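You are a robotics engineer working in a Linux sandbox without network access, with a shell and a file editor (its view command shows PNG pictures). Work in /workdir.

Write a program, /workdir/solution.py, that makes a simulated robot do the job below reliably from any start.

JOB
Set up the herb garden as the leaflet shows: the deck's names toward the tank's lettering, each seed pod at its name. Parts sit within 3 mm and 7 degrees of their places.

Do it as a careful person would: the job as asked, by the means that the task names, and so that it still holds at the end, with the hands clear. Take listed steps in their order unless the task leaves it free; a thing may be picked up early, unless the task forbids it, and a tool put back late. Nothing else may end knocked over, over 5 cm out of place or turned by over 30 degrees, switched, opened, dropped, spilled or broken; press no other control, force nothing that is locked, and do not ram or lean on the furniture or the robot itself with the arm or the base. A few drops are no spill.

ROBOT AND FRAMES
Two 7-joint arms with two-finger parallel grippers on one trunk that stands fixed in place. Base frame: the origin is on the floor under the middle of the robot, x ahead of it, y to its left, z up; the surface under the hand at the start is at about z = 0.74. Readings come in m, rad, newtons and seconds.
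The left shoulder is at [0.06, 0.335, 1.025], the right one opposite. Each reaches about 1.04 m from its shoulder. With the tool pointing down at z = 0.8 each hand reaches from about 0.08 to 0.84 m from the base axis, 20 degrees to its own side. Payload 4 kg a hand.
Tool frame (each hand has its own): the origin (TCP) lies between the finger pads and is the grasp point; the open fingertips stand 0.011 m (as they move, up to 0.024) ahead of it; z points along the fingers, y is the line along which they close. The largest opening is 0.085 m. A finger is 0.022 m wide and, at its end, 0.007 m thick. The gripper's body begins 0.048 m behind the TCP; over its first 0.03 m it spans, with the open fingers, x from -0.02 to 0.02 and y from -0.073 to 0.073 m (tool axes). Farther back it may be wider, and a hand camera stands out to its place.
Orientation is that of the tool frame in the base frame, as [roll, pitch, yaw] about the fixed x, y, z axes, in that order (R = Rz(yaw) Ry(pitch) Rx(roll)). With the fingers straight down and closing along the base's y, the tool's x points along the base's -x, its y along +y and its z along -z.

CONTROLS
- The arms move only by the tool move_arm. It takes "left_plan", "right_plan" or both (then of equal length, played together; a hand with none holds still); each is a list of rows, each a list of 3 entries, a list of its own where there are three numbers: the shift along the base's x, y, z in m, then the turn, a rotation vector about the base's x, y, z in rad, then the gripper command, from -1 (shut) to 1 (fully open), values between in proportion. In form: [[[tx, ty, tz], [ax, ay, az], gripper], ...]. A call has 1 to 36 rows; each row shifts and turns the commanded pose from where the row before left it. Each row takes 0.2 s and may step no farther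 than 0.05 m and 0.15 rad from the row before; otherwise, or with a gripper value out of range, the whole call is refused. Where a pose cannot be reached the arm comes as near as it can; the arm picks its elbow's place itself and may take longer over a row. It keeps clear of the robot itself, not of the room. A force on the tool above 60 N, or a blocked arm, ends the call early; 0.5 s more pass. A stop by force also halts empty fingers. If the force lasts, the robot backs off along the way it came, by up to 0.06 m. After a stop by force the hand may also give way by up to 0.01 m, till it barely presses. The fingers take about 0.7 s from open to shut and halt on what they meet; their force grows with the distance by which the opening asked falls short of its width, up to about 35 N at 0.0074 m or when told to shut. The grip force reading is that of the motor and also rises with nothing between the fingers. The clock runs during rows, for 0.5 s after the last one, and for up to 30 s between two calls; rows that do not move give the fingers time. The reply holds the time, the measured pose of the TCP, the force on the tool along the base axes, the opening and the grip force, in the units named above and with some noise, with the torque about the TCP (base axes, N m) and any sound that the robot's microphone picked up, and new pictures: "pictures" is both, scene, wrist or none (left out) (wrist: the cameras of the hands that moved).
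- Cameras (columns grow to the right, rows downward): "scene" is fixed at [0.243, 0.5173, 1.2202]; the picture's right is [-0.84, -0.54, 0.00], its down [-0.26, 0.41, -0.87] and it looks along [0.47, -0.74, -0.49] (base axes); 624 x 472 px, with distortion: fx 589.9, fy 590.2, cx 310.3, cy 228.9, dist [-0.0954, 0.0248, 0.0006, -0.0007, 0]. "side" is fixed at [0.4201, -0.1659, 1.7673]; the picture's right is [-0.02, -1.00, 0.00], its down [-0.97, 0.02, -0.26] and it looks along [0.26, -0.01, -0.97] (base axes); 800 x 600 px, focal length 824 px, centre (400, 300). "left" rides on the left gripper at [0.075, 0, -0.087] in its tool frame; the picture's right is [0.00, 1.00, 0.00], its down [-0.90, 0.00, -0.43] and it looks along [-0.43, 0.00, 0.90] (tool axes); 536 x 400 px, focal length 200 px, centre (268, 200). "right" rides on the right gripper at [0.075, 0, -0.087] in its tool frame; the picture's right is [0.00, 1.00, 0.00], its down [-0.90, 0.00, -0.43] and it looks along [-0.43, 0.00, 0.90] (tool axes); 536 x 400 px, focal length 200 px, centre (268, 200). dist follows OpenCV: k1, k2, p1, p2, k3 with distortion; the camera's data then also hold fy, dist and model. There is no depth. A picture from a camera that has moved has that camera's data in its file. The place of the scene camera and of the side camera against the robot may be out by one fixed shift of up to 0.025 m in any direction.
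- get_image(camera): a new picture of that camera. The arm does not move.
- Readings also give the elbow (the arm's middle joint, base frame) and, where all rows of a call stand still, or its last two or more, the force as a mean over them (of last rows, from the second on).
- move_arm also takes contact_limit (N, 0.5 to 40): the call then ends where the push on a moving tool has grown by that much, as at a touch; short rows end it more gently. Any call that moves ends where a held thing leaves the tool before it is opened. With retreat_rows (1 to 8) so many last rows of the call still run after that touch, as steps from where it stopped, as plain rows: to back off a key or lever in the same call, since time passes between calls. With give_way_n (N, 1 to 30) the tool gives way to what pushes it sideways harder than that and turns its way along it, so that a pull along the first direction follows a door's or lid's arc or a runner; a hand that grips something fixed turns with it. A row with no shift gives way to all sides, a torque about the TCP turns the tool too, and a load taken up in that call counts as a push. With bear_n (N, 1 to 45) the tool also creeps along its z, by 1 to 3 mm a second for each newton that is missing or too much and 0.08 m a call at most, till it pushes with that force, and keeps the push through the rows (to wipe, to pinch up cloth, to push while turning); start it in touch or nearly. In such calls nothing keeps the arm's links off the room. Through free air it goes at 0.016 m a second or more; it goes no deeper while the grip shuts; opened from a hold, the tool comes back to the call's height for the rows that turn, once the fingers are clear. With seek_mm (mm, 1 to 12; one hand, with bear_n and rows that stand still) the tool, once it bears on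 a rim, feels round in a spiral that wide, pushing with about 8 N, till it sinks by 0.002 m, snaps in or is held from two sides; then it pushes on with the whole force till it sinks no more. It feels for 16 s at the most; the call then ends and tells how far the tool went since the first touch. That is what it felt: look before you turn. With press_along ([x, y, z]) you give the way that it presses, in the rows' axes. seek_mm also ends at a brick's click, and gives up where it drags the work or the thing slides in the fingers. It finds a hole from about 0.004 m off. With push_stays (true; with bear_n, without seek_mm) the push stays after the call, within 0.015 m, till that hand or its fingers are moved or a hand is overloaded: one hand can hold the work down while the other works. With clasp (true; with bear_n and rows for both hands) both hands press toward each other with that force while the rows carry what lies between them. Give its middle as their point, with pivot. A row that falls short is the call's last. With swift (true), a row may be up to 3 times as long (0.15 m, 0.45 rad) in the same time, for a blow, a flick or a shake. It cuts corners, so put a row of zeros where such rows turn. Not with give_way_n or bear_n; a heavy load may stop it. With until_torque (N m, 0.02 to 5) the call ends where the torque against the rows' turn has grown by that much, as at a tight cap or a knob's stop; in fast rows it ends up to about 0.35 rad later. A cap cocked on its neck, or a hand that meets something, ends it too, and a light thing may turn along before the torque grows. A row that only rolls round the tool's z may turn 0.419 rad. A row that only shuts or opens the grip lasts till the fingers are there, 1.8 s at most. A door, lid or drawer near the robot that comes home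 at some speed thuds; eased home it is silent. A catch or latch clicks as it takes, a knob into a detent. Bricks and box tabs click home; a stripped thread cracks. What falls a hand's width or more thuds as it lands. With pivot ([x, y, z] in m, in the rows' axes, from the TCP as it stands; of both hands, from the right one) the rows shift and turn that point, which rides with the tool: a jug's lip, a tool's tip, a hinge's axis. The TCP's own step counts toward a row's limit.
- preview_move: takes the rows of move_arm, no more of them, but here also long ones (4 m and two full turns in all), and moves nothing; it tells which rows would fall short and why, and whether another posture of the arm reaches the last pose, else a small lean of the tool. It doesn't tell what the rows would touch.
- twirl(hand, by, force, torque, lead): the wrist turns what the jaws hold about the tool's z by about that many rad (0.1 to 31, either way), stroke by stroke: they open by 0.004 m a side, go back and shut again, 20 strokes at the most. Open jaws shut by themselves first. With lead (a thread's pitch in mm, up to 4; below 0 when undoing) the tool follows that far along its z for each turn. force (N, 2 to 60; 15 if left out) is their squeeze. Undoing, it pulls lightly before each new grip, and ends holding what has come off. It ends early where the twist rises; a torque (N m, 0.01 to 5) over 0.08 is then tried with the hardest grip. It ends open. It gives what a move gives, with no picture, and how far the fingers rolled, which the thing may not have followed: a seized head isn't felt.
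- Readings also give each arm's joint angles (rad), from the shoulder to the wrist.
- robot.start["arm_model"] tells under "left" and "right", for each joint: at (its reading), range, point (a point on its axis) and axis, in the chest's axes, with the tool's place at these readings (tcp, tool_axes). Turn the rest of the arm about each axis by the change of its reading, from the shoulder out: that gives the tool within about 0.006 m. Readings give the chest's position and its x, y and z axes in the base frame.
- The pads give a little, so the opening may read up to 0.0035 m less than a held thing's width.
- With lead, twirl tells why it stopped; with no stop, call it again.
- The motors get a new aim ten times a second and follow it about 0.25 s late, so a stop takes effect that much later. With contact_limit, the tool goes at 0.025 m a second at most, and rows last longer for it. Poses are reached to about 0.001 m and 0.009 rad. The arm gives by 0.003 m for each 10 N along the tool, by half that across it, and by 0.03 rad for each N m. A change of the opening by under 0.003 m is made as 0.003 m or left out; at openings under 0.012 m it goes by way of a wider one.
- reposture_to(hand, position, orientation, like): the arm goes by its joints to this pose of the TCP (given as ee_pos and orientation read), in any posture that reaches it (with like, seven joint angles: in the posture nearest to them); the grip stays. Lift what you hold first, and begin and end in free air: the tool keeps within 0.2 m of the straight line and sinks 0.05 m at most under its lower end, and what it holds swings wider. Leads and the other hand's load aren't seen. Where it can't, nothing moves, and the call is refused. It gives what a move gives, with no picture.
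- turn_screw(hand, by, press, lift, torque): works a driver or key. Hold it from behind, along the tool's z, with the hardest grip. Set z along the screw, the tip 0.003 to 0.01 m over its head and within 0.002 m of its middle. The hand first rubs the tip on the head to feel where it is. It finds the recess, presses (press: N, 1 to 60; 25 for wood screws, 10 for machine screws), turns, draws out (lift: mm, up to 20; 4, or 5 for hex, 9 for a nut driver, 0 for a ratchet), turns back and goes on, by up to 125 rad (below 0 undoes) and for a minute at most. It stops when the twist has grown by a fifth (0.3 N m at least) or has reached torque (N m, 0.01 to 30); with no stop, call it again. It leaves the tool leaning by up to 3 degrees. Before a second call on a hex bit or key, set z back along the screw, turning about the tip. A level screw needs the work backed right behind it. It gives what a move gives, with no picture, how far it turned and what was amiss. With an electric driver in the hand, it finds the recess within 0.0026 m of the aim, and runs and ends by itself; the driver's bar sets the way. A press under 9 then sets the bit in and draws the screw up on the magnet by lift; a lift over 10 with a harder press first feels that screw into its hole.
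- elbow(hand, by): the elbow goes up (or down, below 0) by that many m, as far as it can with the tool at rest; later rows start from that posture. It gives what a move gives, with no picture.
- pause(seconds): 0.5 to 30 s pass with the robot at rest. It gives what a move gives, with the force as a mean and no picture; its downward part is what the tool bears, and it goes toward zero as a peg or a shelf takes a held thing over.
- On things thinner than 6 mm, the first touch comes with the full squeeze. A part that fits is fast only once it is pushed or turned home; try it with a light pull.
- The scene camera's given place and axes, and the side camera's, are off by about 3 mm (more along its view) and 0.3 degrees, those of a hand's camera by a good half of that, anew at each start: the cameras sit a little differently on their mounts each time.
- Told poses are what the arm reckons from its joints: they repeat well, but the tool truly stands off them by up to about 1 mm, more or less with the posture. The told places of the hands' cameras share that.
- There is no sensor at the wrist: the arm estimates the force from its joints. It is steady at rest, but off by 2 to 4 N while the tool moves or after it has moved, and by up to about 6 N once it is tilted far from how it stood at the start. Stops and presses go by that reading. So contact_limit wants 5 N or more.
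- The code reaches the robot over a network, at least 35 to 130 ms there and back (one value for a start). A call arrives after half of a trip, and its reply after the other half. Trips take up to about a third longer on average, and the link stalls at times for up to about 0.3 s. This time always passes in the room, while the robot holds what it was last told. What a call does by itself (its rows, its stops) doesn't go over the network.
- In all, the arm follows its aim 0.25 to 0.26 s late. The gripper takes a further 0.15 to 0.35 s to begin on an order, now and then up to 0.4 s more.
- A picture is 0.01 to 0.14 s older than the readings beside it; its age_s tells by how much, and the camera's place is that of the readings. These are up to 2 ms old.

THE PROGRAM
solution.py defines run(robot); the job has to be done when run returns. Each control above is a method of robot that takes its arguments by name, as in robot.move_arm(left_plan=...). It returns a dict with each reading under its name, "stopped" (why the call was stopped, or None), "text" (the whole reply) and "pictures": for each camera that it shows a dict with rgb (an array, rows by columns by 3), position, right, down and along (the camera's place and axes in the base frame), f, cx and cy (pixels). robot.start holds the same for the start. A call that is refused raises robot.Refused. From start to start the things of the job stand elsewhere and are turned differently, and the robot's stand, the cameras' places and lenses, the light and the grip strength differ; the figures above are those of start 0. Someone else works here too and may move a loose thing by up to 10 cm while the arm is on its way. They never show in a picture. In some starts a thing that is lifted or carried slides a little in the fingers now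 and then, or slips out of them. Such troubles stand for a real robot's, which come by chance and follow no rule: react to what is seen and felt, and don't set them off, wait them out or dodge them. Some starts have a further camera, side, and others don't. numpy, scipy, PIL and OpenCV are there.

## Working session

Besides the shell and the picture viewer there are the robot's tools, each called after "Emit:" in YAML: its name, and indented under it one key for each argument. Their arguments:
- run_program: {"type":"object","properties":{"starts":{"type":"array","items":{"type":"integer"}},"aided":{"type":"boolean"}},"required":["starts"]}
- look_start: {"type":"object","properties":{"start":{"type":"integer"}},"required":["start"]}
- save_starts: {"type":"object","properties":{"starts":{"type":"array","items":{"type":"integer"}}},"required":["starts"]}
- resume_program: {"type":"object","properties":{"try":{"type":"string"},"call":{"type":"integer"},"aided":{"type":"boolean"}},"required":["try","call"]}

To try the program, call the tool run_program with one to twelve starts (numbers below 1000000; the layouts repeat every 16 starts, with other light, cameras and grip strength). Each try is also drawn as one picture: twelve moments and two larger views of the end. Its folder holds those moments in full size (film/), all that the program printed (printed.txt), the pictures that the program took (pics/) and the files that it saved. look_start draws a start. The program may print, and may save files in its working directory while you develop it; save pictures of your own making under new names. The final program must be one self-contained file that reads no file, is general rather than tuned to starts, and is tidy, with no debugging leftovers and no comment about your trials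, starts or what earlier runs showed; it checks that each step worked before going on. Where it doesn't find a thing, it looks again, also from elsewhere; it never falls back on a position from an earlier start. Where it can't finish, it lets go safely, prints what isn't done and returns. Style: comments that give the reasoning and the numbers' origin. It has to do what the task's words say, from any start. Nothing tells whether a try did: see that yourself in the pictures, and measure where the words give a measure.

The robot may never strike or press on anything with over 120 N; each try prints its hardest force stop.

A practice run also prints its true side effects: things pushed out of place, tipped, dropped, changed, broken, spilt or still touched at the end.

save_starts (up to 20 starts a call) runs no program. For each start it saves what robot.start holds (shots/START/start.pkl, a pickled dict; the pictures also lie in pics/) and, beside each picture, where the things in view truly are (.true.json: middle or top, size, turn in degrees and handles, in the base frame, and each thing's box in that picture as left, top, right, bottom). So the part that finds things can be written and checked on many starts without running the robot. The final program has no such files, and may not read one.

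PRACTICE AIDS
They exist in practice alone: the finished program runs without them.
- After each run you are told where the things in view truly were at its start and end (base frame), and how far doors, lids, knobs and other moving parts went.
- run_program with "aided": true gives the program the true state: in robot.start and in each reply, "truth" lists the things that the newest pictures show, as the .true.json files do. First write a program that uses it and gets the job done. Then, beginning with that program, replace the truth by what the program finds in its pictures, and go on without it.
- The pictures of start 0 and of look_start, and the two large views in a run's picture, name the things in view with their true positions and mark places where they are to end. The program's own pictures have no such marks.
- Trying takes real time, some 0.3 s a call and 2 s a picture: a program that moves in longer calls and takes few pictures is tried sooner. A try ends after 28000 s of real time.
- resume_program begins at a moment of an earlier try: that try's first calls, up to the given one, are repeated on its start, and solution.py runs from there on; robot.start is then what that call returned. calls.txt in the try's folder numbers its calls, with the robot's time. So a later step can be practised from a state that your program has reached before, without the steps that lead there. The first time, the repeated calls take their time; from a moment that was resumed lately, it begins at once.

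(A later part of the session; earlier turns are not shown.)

View /tmp/ends.png

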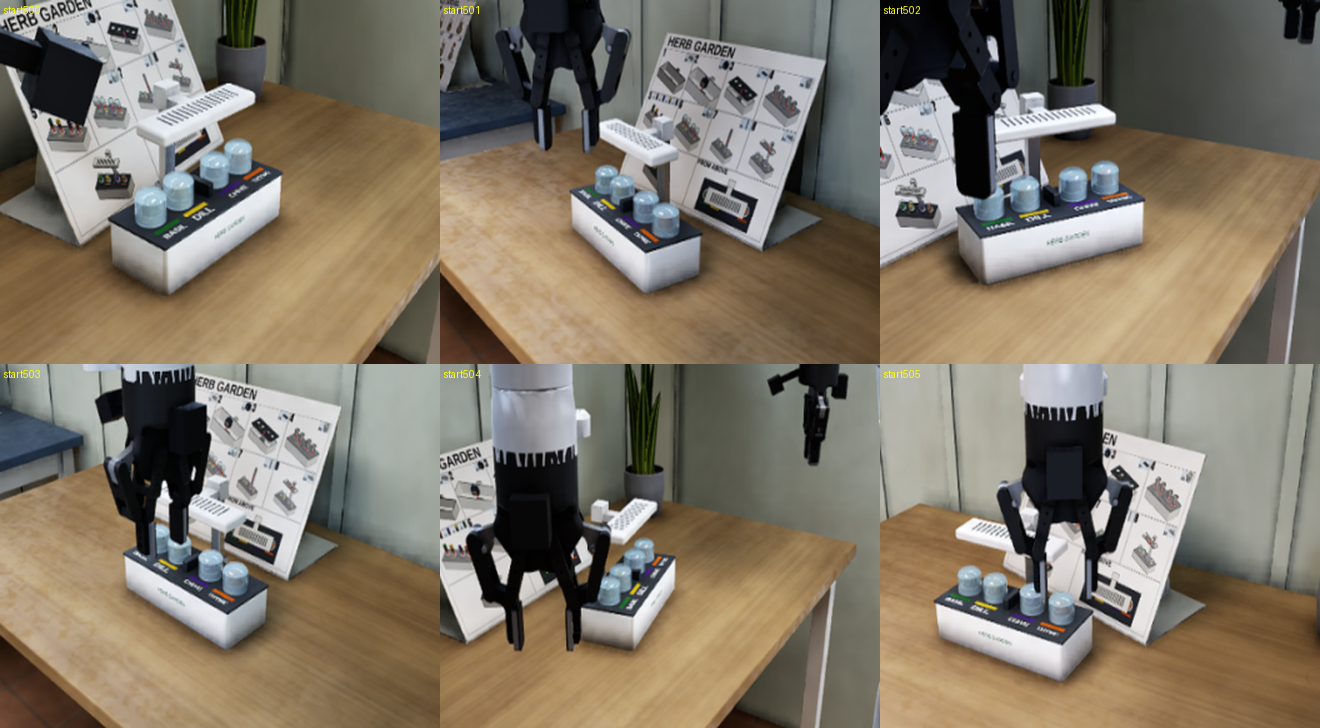

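```bash
cd /workdir && sed -n 1,560p solution.py
```

```text
"""Sets up the herb garden in the leaflet's order: pump, deck, baskets, pods, domes, post, hood.

The parts are found by fitting their shapes to the edges in the hand cameras' pictures. The fixed
cameras aren't used: they may be 25 mm out of place, and the seats leave only about 1.5 mm of play.

Each part goes the same way: look, grip, look at the seat, lower by feel, let go, look again.
Whatever goes otherwise (a part was moved, slipped or won't go in) is a Setback: what is still held
is put back, what is in doubt is looked for, and the step begins anew.
"""

from contextlib import suppress
from dataclasses import dataclass, field
from functools import lru_cache
from itertools import product

import cv2
import numpy as np
from scipy.optimize import linear_sum_assignment
from scipy.spatial.transform import Rotation

MM = 0.001
DEG = np.pi / 180
X, Y, Z = np.eye(3)
TABLE_Z = 0.74      # given with the job


# ---------------------------------------------------------------- poses (4 x 4 matrices)

def shift(*xyz):
    pose = np.eye(4)
    pose[:3, 3] = np.hstack(xyz)
    return pose


def turn(rotvec):
    pose = np.eye(4)
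    pose[:3, :3] = Rotation.from_rotvec(rotvec).as_matrix()
    return pose


def inverse(pose):
    return np.linalg.inv(pose)


def apply(pose, points):
    return np.asarray(points) @ pose[:3, :3].T + pose[:3, 3]


def unit(vectors):
    return vectors / (np.linalg.norm(vectors, axis=-1, keepdims=True) + 1e-12)


def dot(a, b):
    return (a * b).sum(-1)


def rotation_between(a, b):
    """The rotation vector, in the base's axes, that takes pose a to pose b."""
    return Rotation.from_matrix(b[:3, :3] @ a[:3, :3].T).as_rotvec()


def angle_between(a, b):
    return np.linalg.norm(rotation_between(a, b))


def heading(vector):
    return np.arctan2(vector[1], vector[0])


def wrap(angle):
    return (angle + np.pi) % (2 * np.pi) - np.pi


def ramp(value, low, high):
    """0 at low, 1 at high (either may be the larger), straight between."""
    return np.clip((value - low) / (high - low), 0, 1)


def tool_pose(position, azimuth, lean):
    """The fingers point down, leaning toward the camera's side; that side lies at this azimuth."""
    return shift(position) @ turn(azimuth * Z) @ turn(-lean * Y) @ turn(np.pi * X)


def azimuth_of(tool):
    return heading(tool[:3, 1]) + np.pi / 2


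def lifted(pose, height):
    return shift(height * Z) @ pose


# ---------------------------------------------------------------- shapes

@dataclass
class Edges:
    """Sample points on edges: place, tangent, normals of the two faces there, and the paint."""
    point: np.ndarray
    tangent: np.ndarray
    face: np.ndarray
    other: np.ndarray
    paint: str


def line_edges(start, end, face, other, paint):
    """A point each 3 mm, which is three pixels from the usual 0.2 m; long edges need no more than 40."""
    start, end = np.array(start, float), np.array(end, float)
    count = int(np.clip(np.linalg.norm(end - start) / (3 * MM), 2, 40))
    points = start + ((np.arange(count) + 0.5) / count)[:, None] * (end - start)
    return Edges(points, *(np.tile(v, (count, 1)) for v in (unit(end - start), face, other)), paint)


def circle_edges(centre, radius, face, outward, paint, count=36):
    angle = (np.arange(count) + 0.5) * 2 * np.pi / count
    radial = np.stack([np.cos(angle), np.sin(angle), 0 * angle], 1)
    return Edges(np.array(centre) + radius * radial, np.cross(Z, radial), np.tile(face, (count, 1)),
                 outward * radial, paint)


def join(edges):
    return Edges(*(np.vstack([getattr(e, name) for e in edges])
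                   for name in ("point", "tangent", "face", "other")), edges[0].paint)


def patch(centre, size, paint, axes=(X, Y)):
    """The border of a painted rectangle (mm) that spans the two axes."""
    centre, one, two = np.array(centre) * MM, axes[0] * size[0] * MM / 2, axes[1] * size[1] * MM / 2
    return join([line_edges(centre + sign * a - b, centre + sign * a + b, np.cross(*axes), sign * unit(a), paint)
                 for a, b in ((one, two), (two, one)) for sign in (-1, 1)])


def disc(centre, diameter, paint, outward=1):
    """The border of a painted upward disc (mm); with outward -1, of a hole in the paint."""
    return circle_edges(np.array(centre) * MM, diameter * MM / 2, Z, outward, paint)


def facing_away(edges, eye):
    """Of a convex solid's edges, those on its outline from this eye, with their outward directions."""
    sight = edges.point - eye
    keep = dot(edges.face, sight) * dot(edges.other, sight) < 0
    outward = unit(np.cross(edges.tangent[keep], sight[keep]))
    return edges.point[keep], outward * np.sign(dot(outward, (edges.face + edges.other)[keep]))[:, None]


class Box:
    """A block (mm), its edges rounded by fillet. With corner, its upright edges are too round to use."""

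    def __init__(self, length, width, zs, paint=None, at=(0, 0), fillet=0, corner=0):
        self.centre = np.array([*at, np.mean(zs)]) * MM
        self.half = np.array([length, width, zs[1] - zs[0]]) * MM / 2
        self.paint, self.fillet = paint, fillet * MM
        core = self.half - self.fillet
        ends = core - corner * MM
        self.edges = join([line_edges(self.centre + core * (s * a + t * b) - ends * c,
                                      self.centre + core * (s * a + t * b) + ends * c, s * a, t * b, paint)
                           for a, b, c in ((Y, Z, X), (Z, X, Y), (X, Y, Z))[:2 if corner else 3]
                           for s in (-1, 1) for t in (-1, 1)])

    def outline(self, eye):
        points, outward = facing_away(self.edges, eye)
        return points + self.fillet * outward, outward

    def span(self, eye, sight):
        """For rays eye + t * sight: the t at which each enters and leaves; it misses if they are reversed."""
        sight = np.where(np.abs(sight) < 1e-9, 1e-9, sight)
        one, two = (self.centre - self.half - eye) / sight, (self.centre + self.half - eye) / sight
        return np.minimum(one, two).max(1), np.maximum(one, two).min(1)

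    def entry(self, eye, sight):
        """For rays eye + t * sight: the t at which each enters the solid, inf where it misses."""
        near, far = self.span(eye, sight)
        return np.where((near < far) & (far > 0), near, np.inf)

    def overshoot(self, points):
        return np.abs(points - self.centre) - self.half

    def distance(self, points):
        """Signed distance from points to the surface."""
        over = self.overshoot(points)
        return np.linalg.norm(np.maximum(over, 0), axis=-1) + np.minimum(over.max(-1), 0)


class Lathe(Box):
    """A convex solid turned about z from (diameter, z) pairs in mm; as an obstacle, a cylinder."""

    def __init__(self, profile, paint=None):
        widest = max(diameter for diameter, _ in profile)
        super().__init__(widest, widest, (profile[0][1], profile[-1][1]), paint)
        self.rings = np.array(profile) * [MM / 2, MM]
        self.slopes = unit(np.diff(self.rings, axis=0)[:, ::-1] * [1, -1])     # normals as (radial, z)
        normals = [(0, -1), *self.slopes, (0, 1)]
        rims = [circle_edges(z * Z, radius, Z, 1, paint) for radius, z in self.rings]
        for rim, below, above in zip(rims, normals, normals[1:]):
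            rim.face, rim.other = (n[0] * rim.other + n[1] * Z for n in (below, above))
        self.edges = join(rims)

    def outline(self, eye):
        """The rims that face away, and the two lines on each cone along which the sight grazes it."""
        points, outward = facing_away(self.edges, eye)
        for low, high, (out, up) in zip(self.rings, self.rings[1:], self.slopes):
            cosine = (out * low[0] - up * (eye[2] - low[1])) / (out * np.hypot(*eye[:2]) + 1e-9)
            for side in (-1, 1) if abs(cosine) < 1 else ():
                angle = heading(eye) + side * np.arccos(cosine)
                radial = np.array([np.cos(angle), np.sin(angle), 0])
                limb = line_edges(low[0] * radial + low[1] * Z, high[0] * radial + high[1] * Z,
                                  out * radial + up * Z, Z, self.paint)
                points, outward = np.vstack([points, limb.point]), np.vstack([outward, limb.face])
        return points, outward

    def span(self, eye, sight):
        near, far = super().span(eye, sight)
        a, b = dot(sight[:, :2], sight[:, :2]) + 1e-12, sight[:, :2] @ eye[:2]
        square = b * b - a * (eye[:2] @ eye[:2] - self.half[0] ** 2)
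        root = np.sqrt(np.maximum(square, 0))
        return np.maximum(near, (-b - root) / a), np.where(square > 0, np.minimum(far, (-b + root) / a), -np.inf)

    def overshoot(self, points):
        return np.stack([np.linalg.norm(points[..., :2], axis=-1) - self.half[0],
                         np.abs(points[..., 2] - self.centre[2]) - self.half[2]], -1)


@dataclass
class Shape:
    paint: str                                      # of the body as a whole
    solids: list                                    # these hide things and are obstacles
    marks: list = field(default_factory=list)       # crisp borders, used where they face up
    hulls: list = field(default_factory=list)       # outlines of hollow or rounded bodies

    def __post_init__(self):
        signs = np.array([(x, y, z) for x in (-1, 1) for y in (-1, 1) for z in (-1, 1)])
        self.corners = np.vstack([solid.centre + signs * solid.half for solid in self.solids])
        self.radius = np.linalg.norm(self.corners, axis=1).max()
        self.points = np.vstack([solid.edges.point for solid in self.solids])


# ---------------------------------------------------------------- the kit
# Sizes in mm, measured in close pictures of the parts. Each part's origin is the middle of its
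# foot as it stands in the finished garden; x runs to the right as one reads the tank's lettering,
# y to the back, z up.

HERBS = {"basil": "green", "dill": "yellow", "chive": "purple", "thyme": "orange"}
HOLES = [(x, 6) for x in (-98, -40, 40, 98)]    # in the deck, for the baskets
BARS = [(x, -24) for x, _ in HOLES]     # a bar in the herb's colour goes with each name on the deck
SOCKET = (0, 69.2)      # for the post, behind the tank
PLATE = 11      # the deck's top face
SIDES = (-1, 1)

SHAPES = {
    "tank": Shape("white",      # floor, socket, walls, and the low frame that takes the pump
                  [Box(270, 110, (0, 4)), Box(32, 24, (0, 60), "white", SOCKET),
                   *(Box(270, 3, (0, 60), None, (0, side * 53.5)) for side in SIDES),
                   *(Box(3, 110, (0, 60), None, (side * 133.5, 0)) for side in SIDES),
                   *(Box(46.8, 2.4, (4, 11.5), "darker", (0, side * 17.2)) for side in SIDES),
                   *(Box(2.4, 36.8, (4, 11.5), "darker", (side * 22.2, 0)) for side in SIDES)],
                  [patch((*SOCKET, 58.5), (22, 14), "darker")], [Box(270, 110, (0, 60), "white", corner=7)]),
    "pump": Shape("black", [Box(39.7, 30, (0, 34), "black", fillet=4), Lathe([(12, 34), (12, 45)], "blue")]),
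    "deck": Shape("slate",      # plate, the lip that goes into the tank, handle
                  [Box(270, 110, (7, PLATE), "slate"), Box(262, 102, (0, 7)), Box(12, 40, (PLATE, 29))],
                  [join([patch((*bar, PLATE), (46.5, 8.5), "vivid") for bar in BARS]),
                   join([disc((*hole, PLATE), 31.2, "slate", -1) for hole in HOLES])]),
    "basket": Shape("white", [Lathe([(37.4, 28), (37.4, 38.2)]), Lathe([(25, 0), (30, 28)])],
                    [disc((0, 0, 38.2), 37.4, "paler"), disc((0, 0, 35.5), 24.3, "darker")]),
    **{herb: Shape(colour, [Lathe([(23, 29.7), (23, 47.8)], colour),
                            Lathe([(18.3, 0), (20.8, 3), (20.8, 29.7)], "darker")]) for herb, colour in HERBS.items()},
    "dome": Shape("glass", [Lathe([(43.4, 0), (43.4, 28)]), Lathe([(12, 28), (12, 36.3)])],
                  [disc((0, 0, 28), 44, "paler")], [Lathe([(43.4, 0), (43.4, 28), (40, 31.3), (31, 34), (17, 36)])]),
    "post": Shape("metal", [Box(22, 14, (0, 160))],      # its sides mirror the table, so the upper face is used
                  [patch((0, 7 * side, 80), (160, 21.5), "metal", (Z, side * X)) for side in SIDES]
                  + [patch((11 * side, 0, 80), (13.5, 160), "metal", (side * Y, Z)) for side in SIDES]),
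    "hood": Shape("white",      # the lamp with its 15 vents, its neck, and the sleeve that goes over the post
                  [Box(200.7, 54.3, (0, 16), "white", (0, -63), fillet=5),
                   Box(24, 26, (0, 15), "white", (0, -24)), Box(32, 23.7, (0, 27.5), "white")],
                  [join([patch((10 * k, -63, 16), (2.6, 30), "darker") for k in range(-7, 8)])]),
    "leaflet": Shape("white", [Box(420, 2, (0, 50)), Box(420, 2, (50, 297))]),     # A3; only an obstacle
}
KIT = {"tank": 1, "deck": 1, "hood": 1, "post": 1, "pump": 1, "basket": 4, "dome": 4, **dict.fromkeys(HERBS, 1)}
ROUND = ("basket", "dome", *HERBS)
TALL = ("post", "hood")


@lru_cache
def symmetries(kind):
    """The turns that leave a part looking the same; a round one is taken in steps of 15 degrees."""
    count = 24 if kind in ROUND else 2 if kind in ("pump", "post") else 1
    turns = [turn(2 * np.pi * k / count * Z) for k in range(count)]
    end_over_end = shift(2 * SHAPES[kind].solids[0].centre) @ turn(np.pi * X)
    return turns + [end_over_end @ one for one in turns if kind == "post"]


def nearest_like(kind, target, pose):
    """Of the poses that look the same as the target, the one nearest to the given pose."""
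    if kind in ROUND:
        return target @ turn(heading(target[:3, :3].T @ pose[:3, 0]) * Z)
    return min((target @ one for one in symmetries(kind)), key=lambda twin: angle_between(twin, pose))


@dataclass(eq=False)
class Part:
    kind: str
    pose: np.ndarray

    @property
    def shape(self):
        return SHAPES[self.kind]

    @property
    def middle(self):
        return apply(self.pose, self.shape.corners).mean(0)

    @property
    def top(self):
        return apply(self.pose, self.shape.corners)[:, 2].max()

    @property
    def bottom(self):
        return min(apply(self.pose, solid.edges.point)[:, 2].min() - solid.fillet for solid in self.shape.solids)


# ---------------------------------------------------------------- the gripper
# A two-finger linkage gripper. The outer figures are those given with the job; the links were
# matched to the hand cameras' pictures.

OPEN = 0.085


def tip_reach(gap):
    """How far the fingertips stand ahead of the TCP: they swing on a 57.5 mm link."""
    return np.sqrt(0.0575 ** 2 - (gap / 2 - 0.0057) ** 2) - 0.033


@lru_cache
def gripper_blocks(gap):
    """The gripper as convex blocks in the tool frame, each a list of its corners."""
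    y, tip = gap / 2 / MM, tip_reach(gap) / MM
    # Each block is an outline in (y, z), mm, drawn out to a half width along x.
    halves = [(11, [(y, tip), (y + 7, tip), (y + 12, tip - 38), (y, tip - 38)]),
              (19.5, [(y + 2, tip - 41), (y + 8, tip - 38), (y + 14, tip - 44), (20, -81), (7, -75)]),
              (13.5, [(y + 7, tip - 39), (y + 29, tip - 46), (y + 32, tip - 52), (y + 7, tip - 52)]),
              (13.5, [(y + 32, tip - 50), (y + 20, tip - 50), (25, -85), (57 + 0.27 * y, -68 - 0.5 * y)]),
              (30, [(0, -61), (17, -61), (38, -90), (0, -90)]),
              (38, [(0, -80), (22, -80), (38, -142), (0, -142)])]
    return [np.array([(sx * width, side * py, pz) for sx in (-1, 1) for py, pz in outline]) * MM
            for width, outline in halves for side in SIDES]


# ---------------------------------------------------------------- pictures

# A hand camera in its tool's frame, as the pictures' data give it; its axes are right, down, along.
CAMERA = shift(0.075, 0, -0.0875) @ turn(-25.48 * DEG * Y) @ turn(np.pi / 2 * Z)
TABLE_LIGHT = 100       # pictures are scaled so that the table has this grey value
# The part of the table that the hands can get at, as a grid; a pod is eight cells wide.
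CELL = 3 * MM
FIELD = np.stack(np.meshgrid(np.arange(0.38, 1.0, CELL), np.arange(-0.82, 0.46, CELL), 0, indexing="ij"), -1)[:, :, 0]


class View:
    """One picture of a hand camera, with soft maps that tell how well each pixel fits each paint."""

    def __init__(self, picture, gap, mount=np.eye(4), gains=np.ones(3)):
        # The common ceiling keeps overexposed white from taking on a tint.
        self.rgb = np.minimum(picture["rgb"] * gains, 255 * gains.min()).astype(np.float32)
        axes = np.array([picture[k] for k in ("right", "down", "along")])
        told = shift(picture["position"]) @ turn(Rotation.from_matrix(axes.T).as_rotvec())
        self.tool, self.gap = told @ inverse(CAMERA), gap
        self.remount(mount)
        self.focal = picture["f"]
        self.centre = np.array([picture["cx"], picture["cy"]]) - 0.5    # pixel i spans i to i + 1
        self.free = self.past_gripper()
        self.measure_colours()

    def remount(self, mount):
        camera = self.tool @ CAMERA @ mount
        self.eye, self.axes = camera[:3, 3], camera[:3, :3].T

    def project(self, points):
        local = (np.asarray(points) - self.eye) @ self.axes.T
        return self.centre + self.focal * local[..., :2] / np.maximum(local[..., 2:], 0.005)

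    def past_gripper(self):
        """1 where a pixel shows the room, 0 where it shows the hand."""
        hidden = np.zeros(self.rgb.shape[:2], np.uint8)
        for block in gripper_blocks(self.gap):
            corners = np.round(self.project(apply(self.tool, block))).astype(np.int32)
            cv2.fillConvexPoly(hidden, cv2.convexHull(corners), 1)
        return 1 - cv2.dilate(hidden, np.ones((3, 3), np.uint8)).astype(np.float32)

    def measure_colours(self):
        rgb = cv2.GaussianBlur(self.rgb, (0, 0), 0.7)
        red, green, blue = cv2.split(rgb)
        total = red + green + blue + 30     # the 30 calms the hue of dark, grainy pixels
        self.warm, self.green = (red - blue) / total, (2 * green - red - blue) / total
        self.light = rgb.mean(2) / TABLE_LIGHT
        self.maps = {}

    def balance(self):
        """From a view of the whole table: the gains that make white neutral and the table TABLE_LIGHT.

        Most of the view is wood, and its brightest few percent that aren't overexposed are white things.
        """
        pixels = self.project(FIELD + TABLE_Z * Z)
        colours = self.sample(cv2.blur(self.rgb, (3, 3)), pixels)[self.sample(self.free, pixels) > 0.99]
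        table, colours = np.median(colours.mean(1)), colours[colours.max(1) < 245]
        white = np.median(colours[colours.min(1) >= np.percentile(colours.min(1), 96)], axis=0)
        return white.mean() / white * TABLE_LIGHT / table

    def paint(self, name):
        if name not in self.maps:
            self.maps[name] = PAINTS[name](self.warm, self.green, self.light).astype(np.float32)
        return self.maps[name]

    @staticmethod
    def sample(image, pixels):
        flat = np.asarray(pixels, np.float32).reshape(len(pixels), -1, 2)
        values = cv2.remap(image, flat, None, cv2.INTER_LINEAR, borderMode=cv2.BORDER_CONSTANT)
        return values.reshape(np.shape(pixels)[:-1] + image.shape[2:])


def band(value, a, b, c, d):
    """1 from b to c, falling to 0 at a and d."""
    return np.minimum(ramp(value, a, b), ramp(value, d, c))


# By warmth, greenness and light. In balanced pictures the wooden top reads about (0.14, 0.01, 1),
# white (0, 0, 1.9), a dome (-0.06, 0.02, 1.6), the deck (-0.08, -0.02, 0.7), the pump (-0.08, -0.03, 0.3).
PAINTS = {
    "white": lambda w, g, l: band(w, -0.16, -0.08, 0.03, 0.11) * band(g, -0.2, -0.1, 0.1, 0.2) * ramp(l, 0.3, 0.8),
    "glass": lambda w, g, l: band(w, -0.25, -0.18, -0.02, 0.10) * band(g, -0.15, -0.05, 0.12, 0.22) * ramp(l, 0.3, 0.7),
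    "metal": lambda w, g, l: ramp(w, 0.12, 0.03) * band(g, -0.2, -0.1, 0.1, 0.2),
    "slate": lambda w, g, l: ramp(w, 0.08, -0.02) * band(g, -0.2, -0.1, 0.1, 0.2) * band(l, 0.08, 0.2, 1.05, 1.4),
    "black": lambda w, g, l: ramp(l, 0.85, 0.25) * ramp(w, 0.16, 0.04) * band(g, -0.3, -0.15, 0.15, 0.3),
    "darker": lambda w, g, l: -np.log(l + 0.1),
    "paler": lambda w, g, l: 0.6 * ramp(w, 0.14, 0.02) + 0.8 * np.log(l + 0.1),
    "vivid": lambda w, g, l: ramp(np.hypot(w + 0.05, g), 0.12, 0.35),
    "blue": lambda w, g, l: ramp(w * np.minimum(l, 1.2), -0.04, -0.14) * ramp(g, -0.35, -0.2),
    "green": lambda w, g, l: ramp(g, 0.12, 0.33) * ramp(w, 0.2, 0.1),
    "yellow": lambda w, g, l: ramp(g, 0.09, 0.2) * ramp(w, 0.12, 0.25),
    "purple": lambda w, g, l: ramp(g, -0.1, -0.28) * ramp(w, 0.15, 0.0),
    "orange": lambda w, g, l: ramp(w, 0.25, 0.39) * ramp(g, 0.12, 0.02),
}


# ---------------------------------------------------------------- fitting a shape to its edges

# Shares of a part's edges that are in place. Grain, shadows and other things supply up to a third of
# them by chance; a part that is there loses up to half where it lies before something of its own colour.
CHANCE, FOUND, CERTAIN = 0.35, 0.5, 0.8
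NARROW, WIDE = (4, 3, 2, 2), (9, 7, 5, 4, 3, 2, 2)      # how far the rounds of a fit look for an edge, pixels


def first_hit(parts, eye, sight):
    """For rays eye + t * sight: the t at which each meets one of the parts."""
    nearest, rays = np.full(len(sight), np.inf), unit(sight)
    for part in parts:
        toward = part.pose[:3, 3] - eye
        if toward @ toward - (rays @ toward).max() ** 2 > part.shape.radius ** 2:      # no ray comes near it
            continue
        back = inverse(part.pose)
        local_eye, local_sight = apply(back, eye), sight @ back[:3, :3].T
        for solid in part.shape.solids:
            nearest = np.minimum(nearest, solid.entry(local_eye, local_sight))
    return nearest


def visible_edges(shape, pose, view, others=()):
    """The shape's edges that should show in this view, as (paint, points, outward directions)."""
    eye = apply(inverse(pose), view.eye)
    marks = [mark for mark in shape.marks if mark.face[0] @ pose[2, :3] > 0.75]     # within 40 degrees of up
    plain = None if marks else "any" if shape.paint == "metal" else shape.paint     # metal mirrors any colour
    paints = {solid: solid.paint or plain for solid in shape.solids + shape.hulls}
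    groups = []
    for solid, paint in paints.items():
        if paint:
            points, outward = solid.outline(eye)
            # An edge shows if the ray just outside it passes the same paint and all that is nearer.
            sight, keep = points + MM * outward - eye, np.ones(len(points), bool)
            for other in paints:
                if other is not solid and (other in shape.solids or paints[other] == paint):
                    keep &= other.entry(eye, sight) > (1e9 if paints[other] == paint else 1)
            groups.append((paint, points[keep], outward[keep]))
    for mark in marks:
        sight = mark.point - eye
        keep = dot(mark.face, unit(sight)) < -0.2       # not seen at a graze
        for solid in shape.solids:
            keep &= solid.entry(eye, sight) > 1 - 6 * MM / np.linalg.norm(sight, axis=1)    # some lie sunken
        outward = unit(np.cross(mark.tangent, sight))
        outward *= np.sign(dot(outward, mark.other))[:, None]
        groups.append((mark.paint, mark.point[keep], outward[keep]))
    for paint, points, outward in groups:
        if len(points):
            points, outward = apply(pose, points), outward @ pose[:3, :3].T
            keep = view.sample(view.free, view.project(points)) > 0.99
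            # What a part rests on or in lies up to 3 mm before its edges (1.5 % of the way) and hides nothing.
            keep &= first_hit(others, view.eye, points + 0.7 * MM * outward - view.eye) > 0.985
            if keep.any():
                yield paint, points[keep], outward[keep]


def find_edges(view, paint, points, outward, reach):
    """Searches across each expected edge, up to reach pixels, for a step out of the paint.

    The paint picks the edge; the plain colour gradient, which has no bias, places it.
    Returns the offsets along the picture's normals, those normals and a strength from 0 to 1.
    """
    pixels = view.project(points)
    normal = unit(outward @ view.axes[:2].T)
    steps = np.arange(-reach - 2, reach + 2.1, 0.5)
    line = pixels[:, None] + steps[:, None] * normal[:, None]
    beside = (normal[:, ::-1] * [1, -1])[:, None]
    colour = sum(view.sample(view.rgb, line + k * beside) for k in (-0.8, 0, 0.8)) / 3
    inside = view.sample(view.paint(paint), line) if paint != "any" else np.tile(-steps, (len(line), 1))
    slope = np.linalg.norm(colour[:, 2:] - colour[:, :-2], axis=2)
    slope = (slope[:, :-2] + 2 * slope[:, 1:-1] + slope[:, 2:]) / 4      # now at steps[2:-2]
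    before, here, after = slope[:, 1:-3], slope[:, 2:-2], slope[:, 3:-1]    # at steps[4:-4]
    drop = (inside[:, :-8] + inside[:, 1:-7] - inside[:, 7:-1] - inside[:, 8:]) / 2
    # The cameras' grain makes slopes of up to about 4 grey values a pixel.
    strength = ramp(drop, 0.05, 0.45) * ramp(here, 4, 20) * ((here >= before) & (here > after))
    strength *= view.sample(view.free, line[:, 4:-4]) > 0.99
    best = np.argmax(strength * np.sqrt(here) * np.exp(-0.5 * (steps[4:-4] / reach) ** 2), axis=1)
    rows = np.arange(len(points))
    a, b, c = before[rows, best], here[rows, best], after[rows, best]       # a parabola through these peaks at the edge
    offset = steps[4:-4][best] + 0.25 * np.clip((a - c) / np.minimum(a - 2 * b + c, -1e-6), -1, 1)
    return offset, normal, strength[rows, best]


def edge_equations(shape, pose, view, others, reach, pivot):
    """A row for each expected edge point: how its pixel offset changes as the shape shifts and turns
    about the pivot (six numbers), the offset found, the edge's strength and its say in the match."""
    table = [np.zeros((0, 9))]
    for paint, points, outward in visible_edges(shape, pose, view, others):
        offset, normal, strength = find_edges(view, paint, points, outward, reach)
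        sight = points - view.eye
        depth = (sight @ view.axes[2])[:, None]
        across = normal @ view.axes[:2]
        pull = (across - dot(across, sight)[:, None] / depth * view.axes[2]) * view.focal / depth
        # Short sides and small features tell one turn from another, so they get nearly the say of long ones.
        sides = np.argmax(np.hstack([outward @ pose[:3, :3], -outward @ pose[:3, :3]]), axis=1)
        say = 1 / (np.bincount(sides)[sides] + 8)
        table.append(np.column_stack([pull, np.cross(points - pivot, pull), offset, strength, say]))
    return np.vstack(table)


def solve(table, stiffness, moved, reach):
    """Least squares that lets go of stray edges. Returns the step and the share of edges within about a pixel."""
    rows, (offsets, strengths, say) = table[:, :-3], table[:, -3:].T
    step = np.zeros(len(moved))
    for scale in (reach, reach / 2, reach / 3, reach / 4):
        weights = strengths / (1 + ((offsets - rows @ step) / scale) ** 2) ** 2
        step = np.linalg.solve(rows.T @ (rows * weights[:, None]) + stiffness,
                               rows.T @ (weights * offsets) - stiffness @ moved)
    agreement = ramp(strengths, 0.05, 0.4) * ramp(np.abs(offsets - rows @ step), 1.6, 0.8)
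    return step, float(say @ agreement / (say.sum() + 1e-9))


def nudged(pose, step, pivot):
    """The pose after a shift and a turn about the pivot (six numbers)."""
    return shift(pivot + step[:3]) @ turn(step[3:]) @ shift(-pivot) @ pose


@dataclass
class Fit:
    pose: np.ndarray
```

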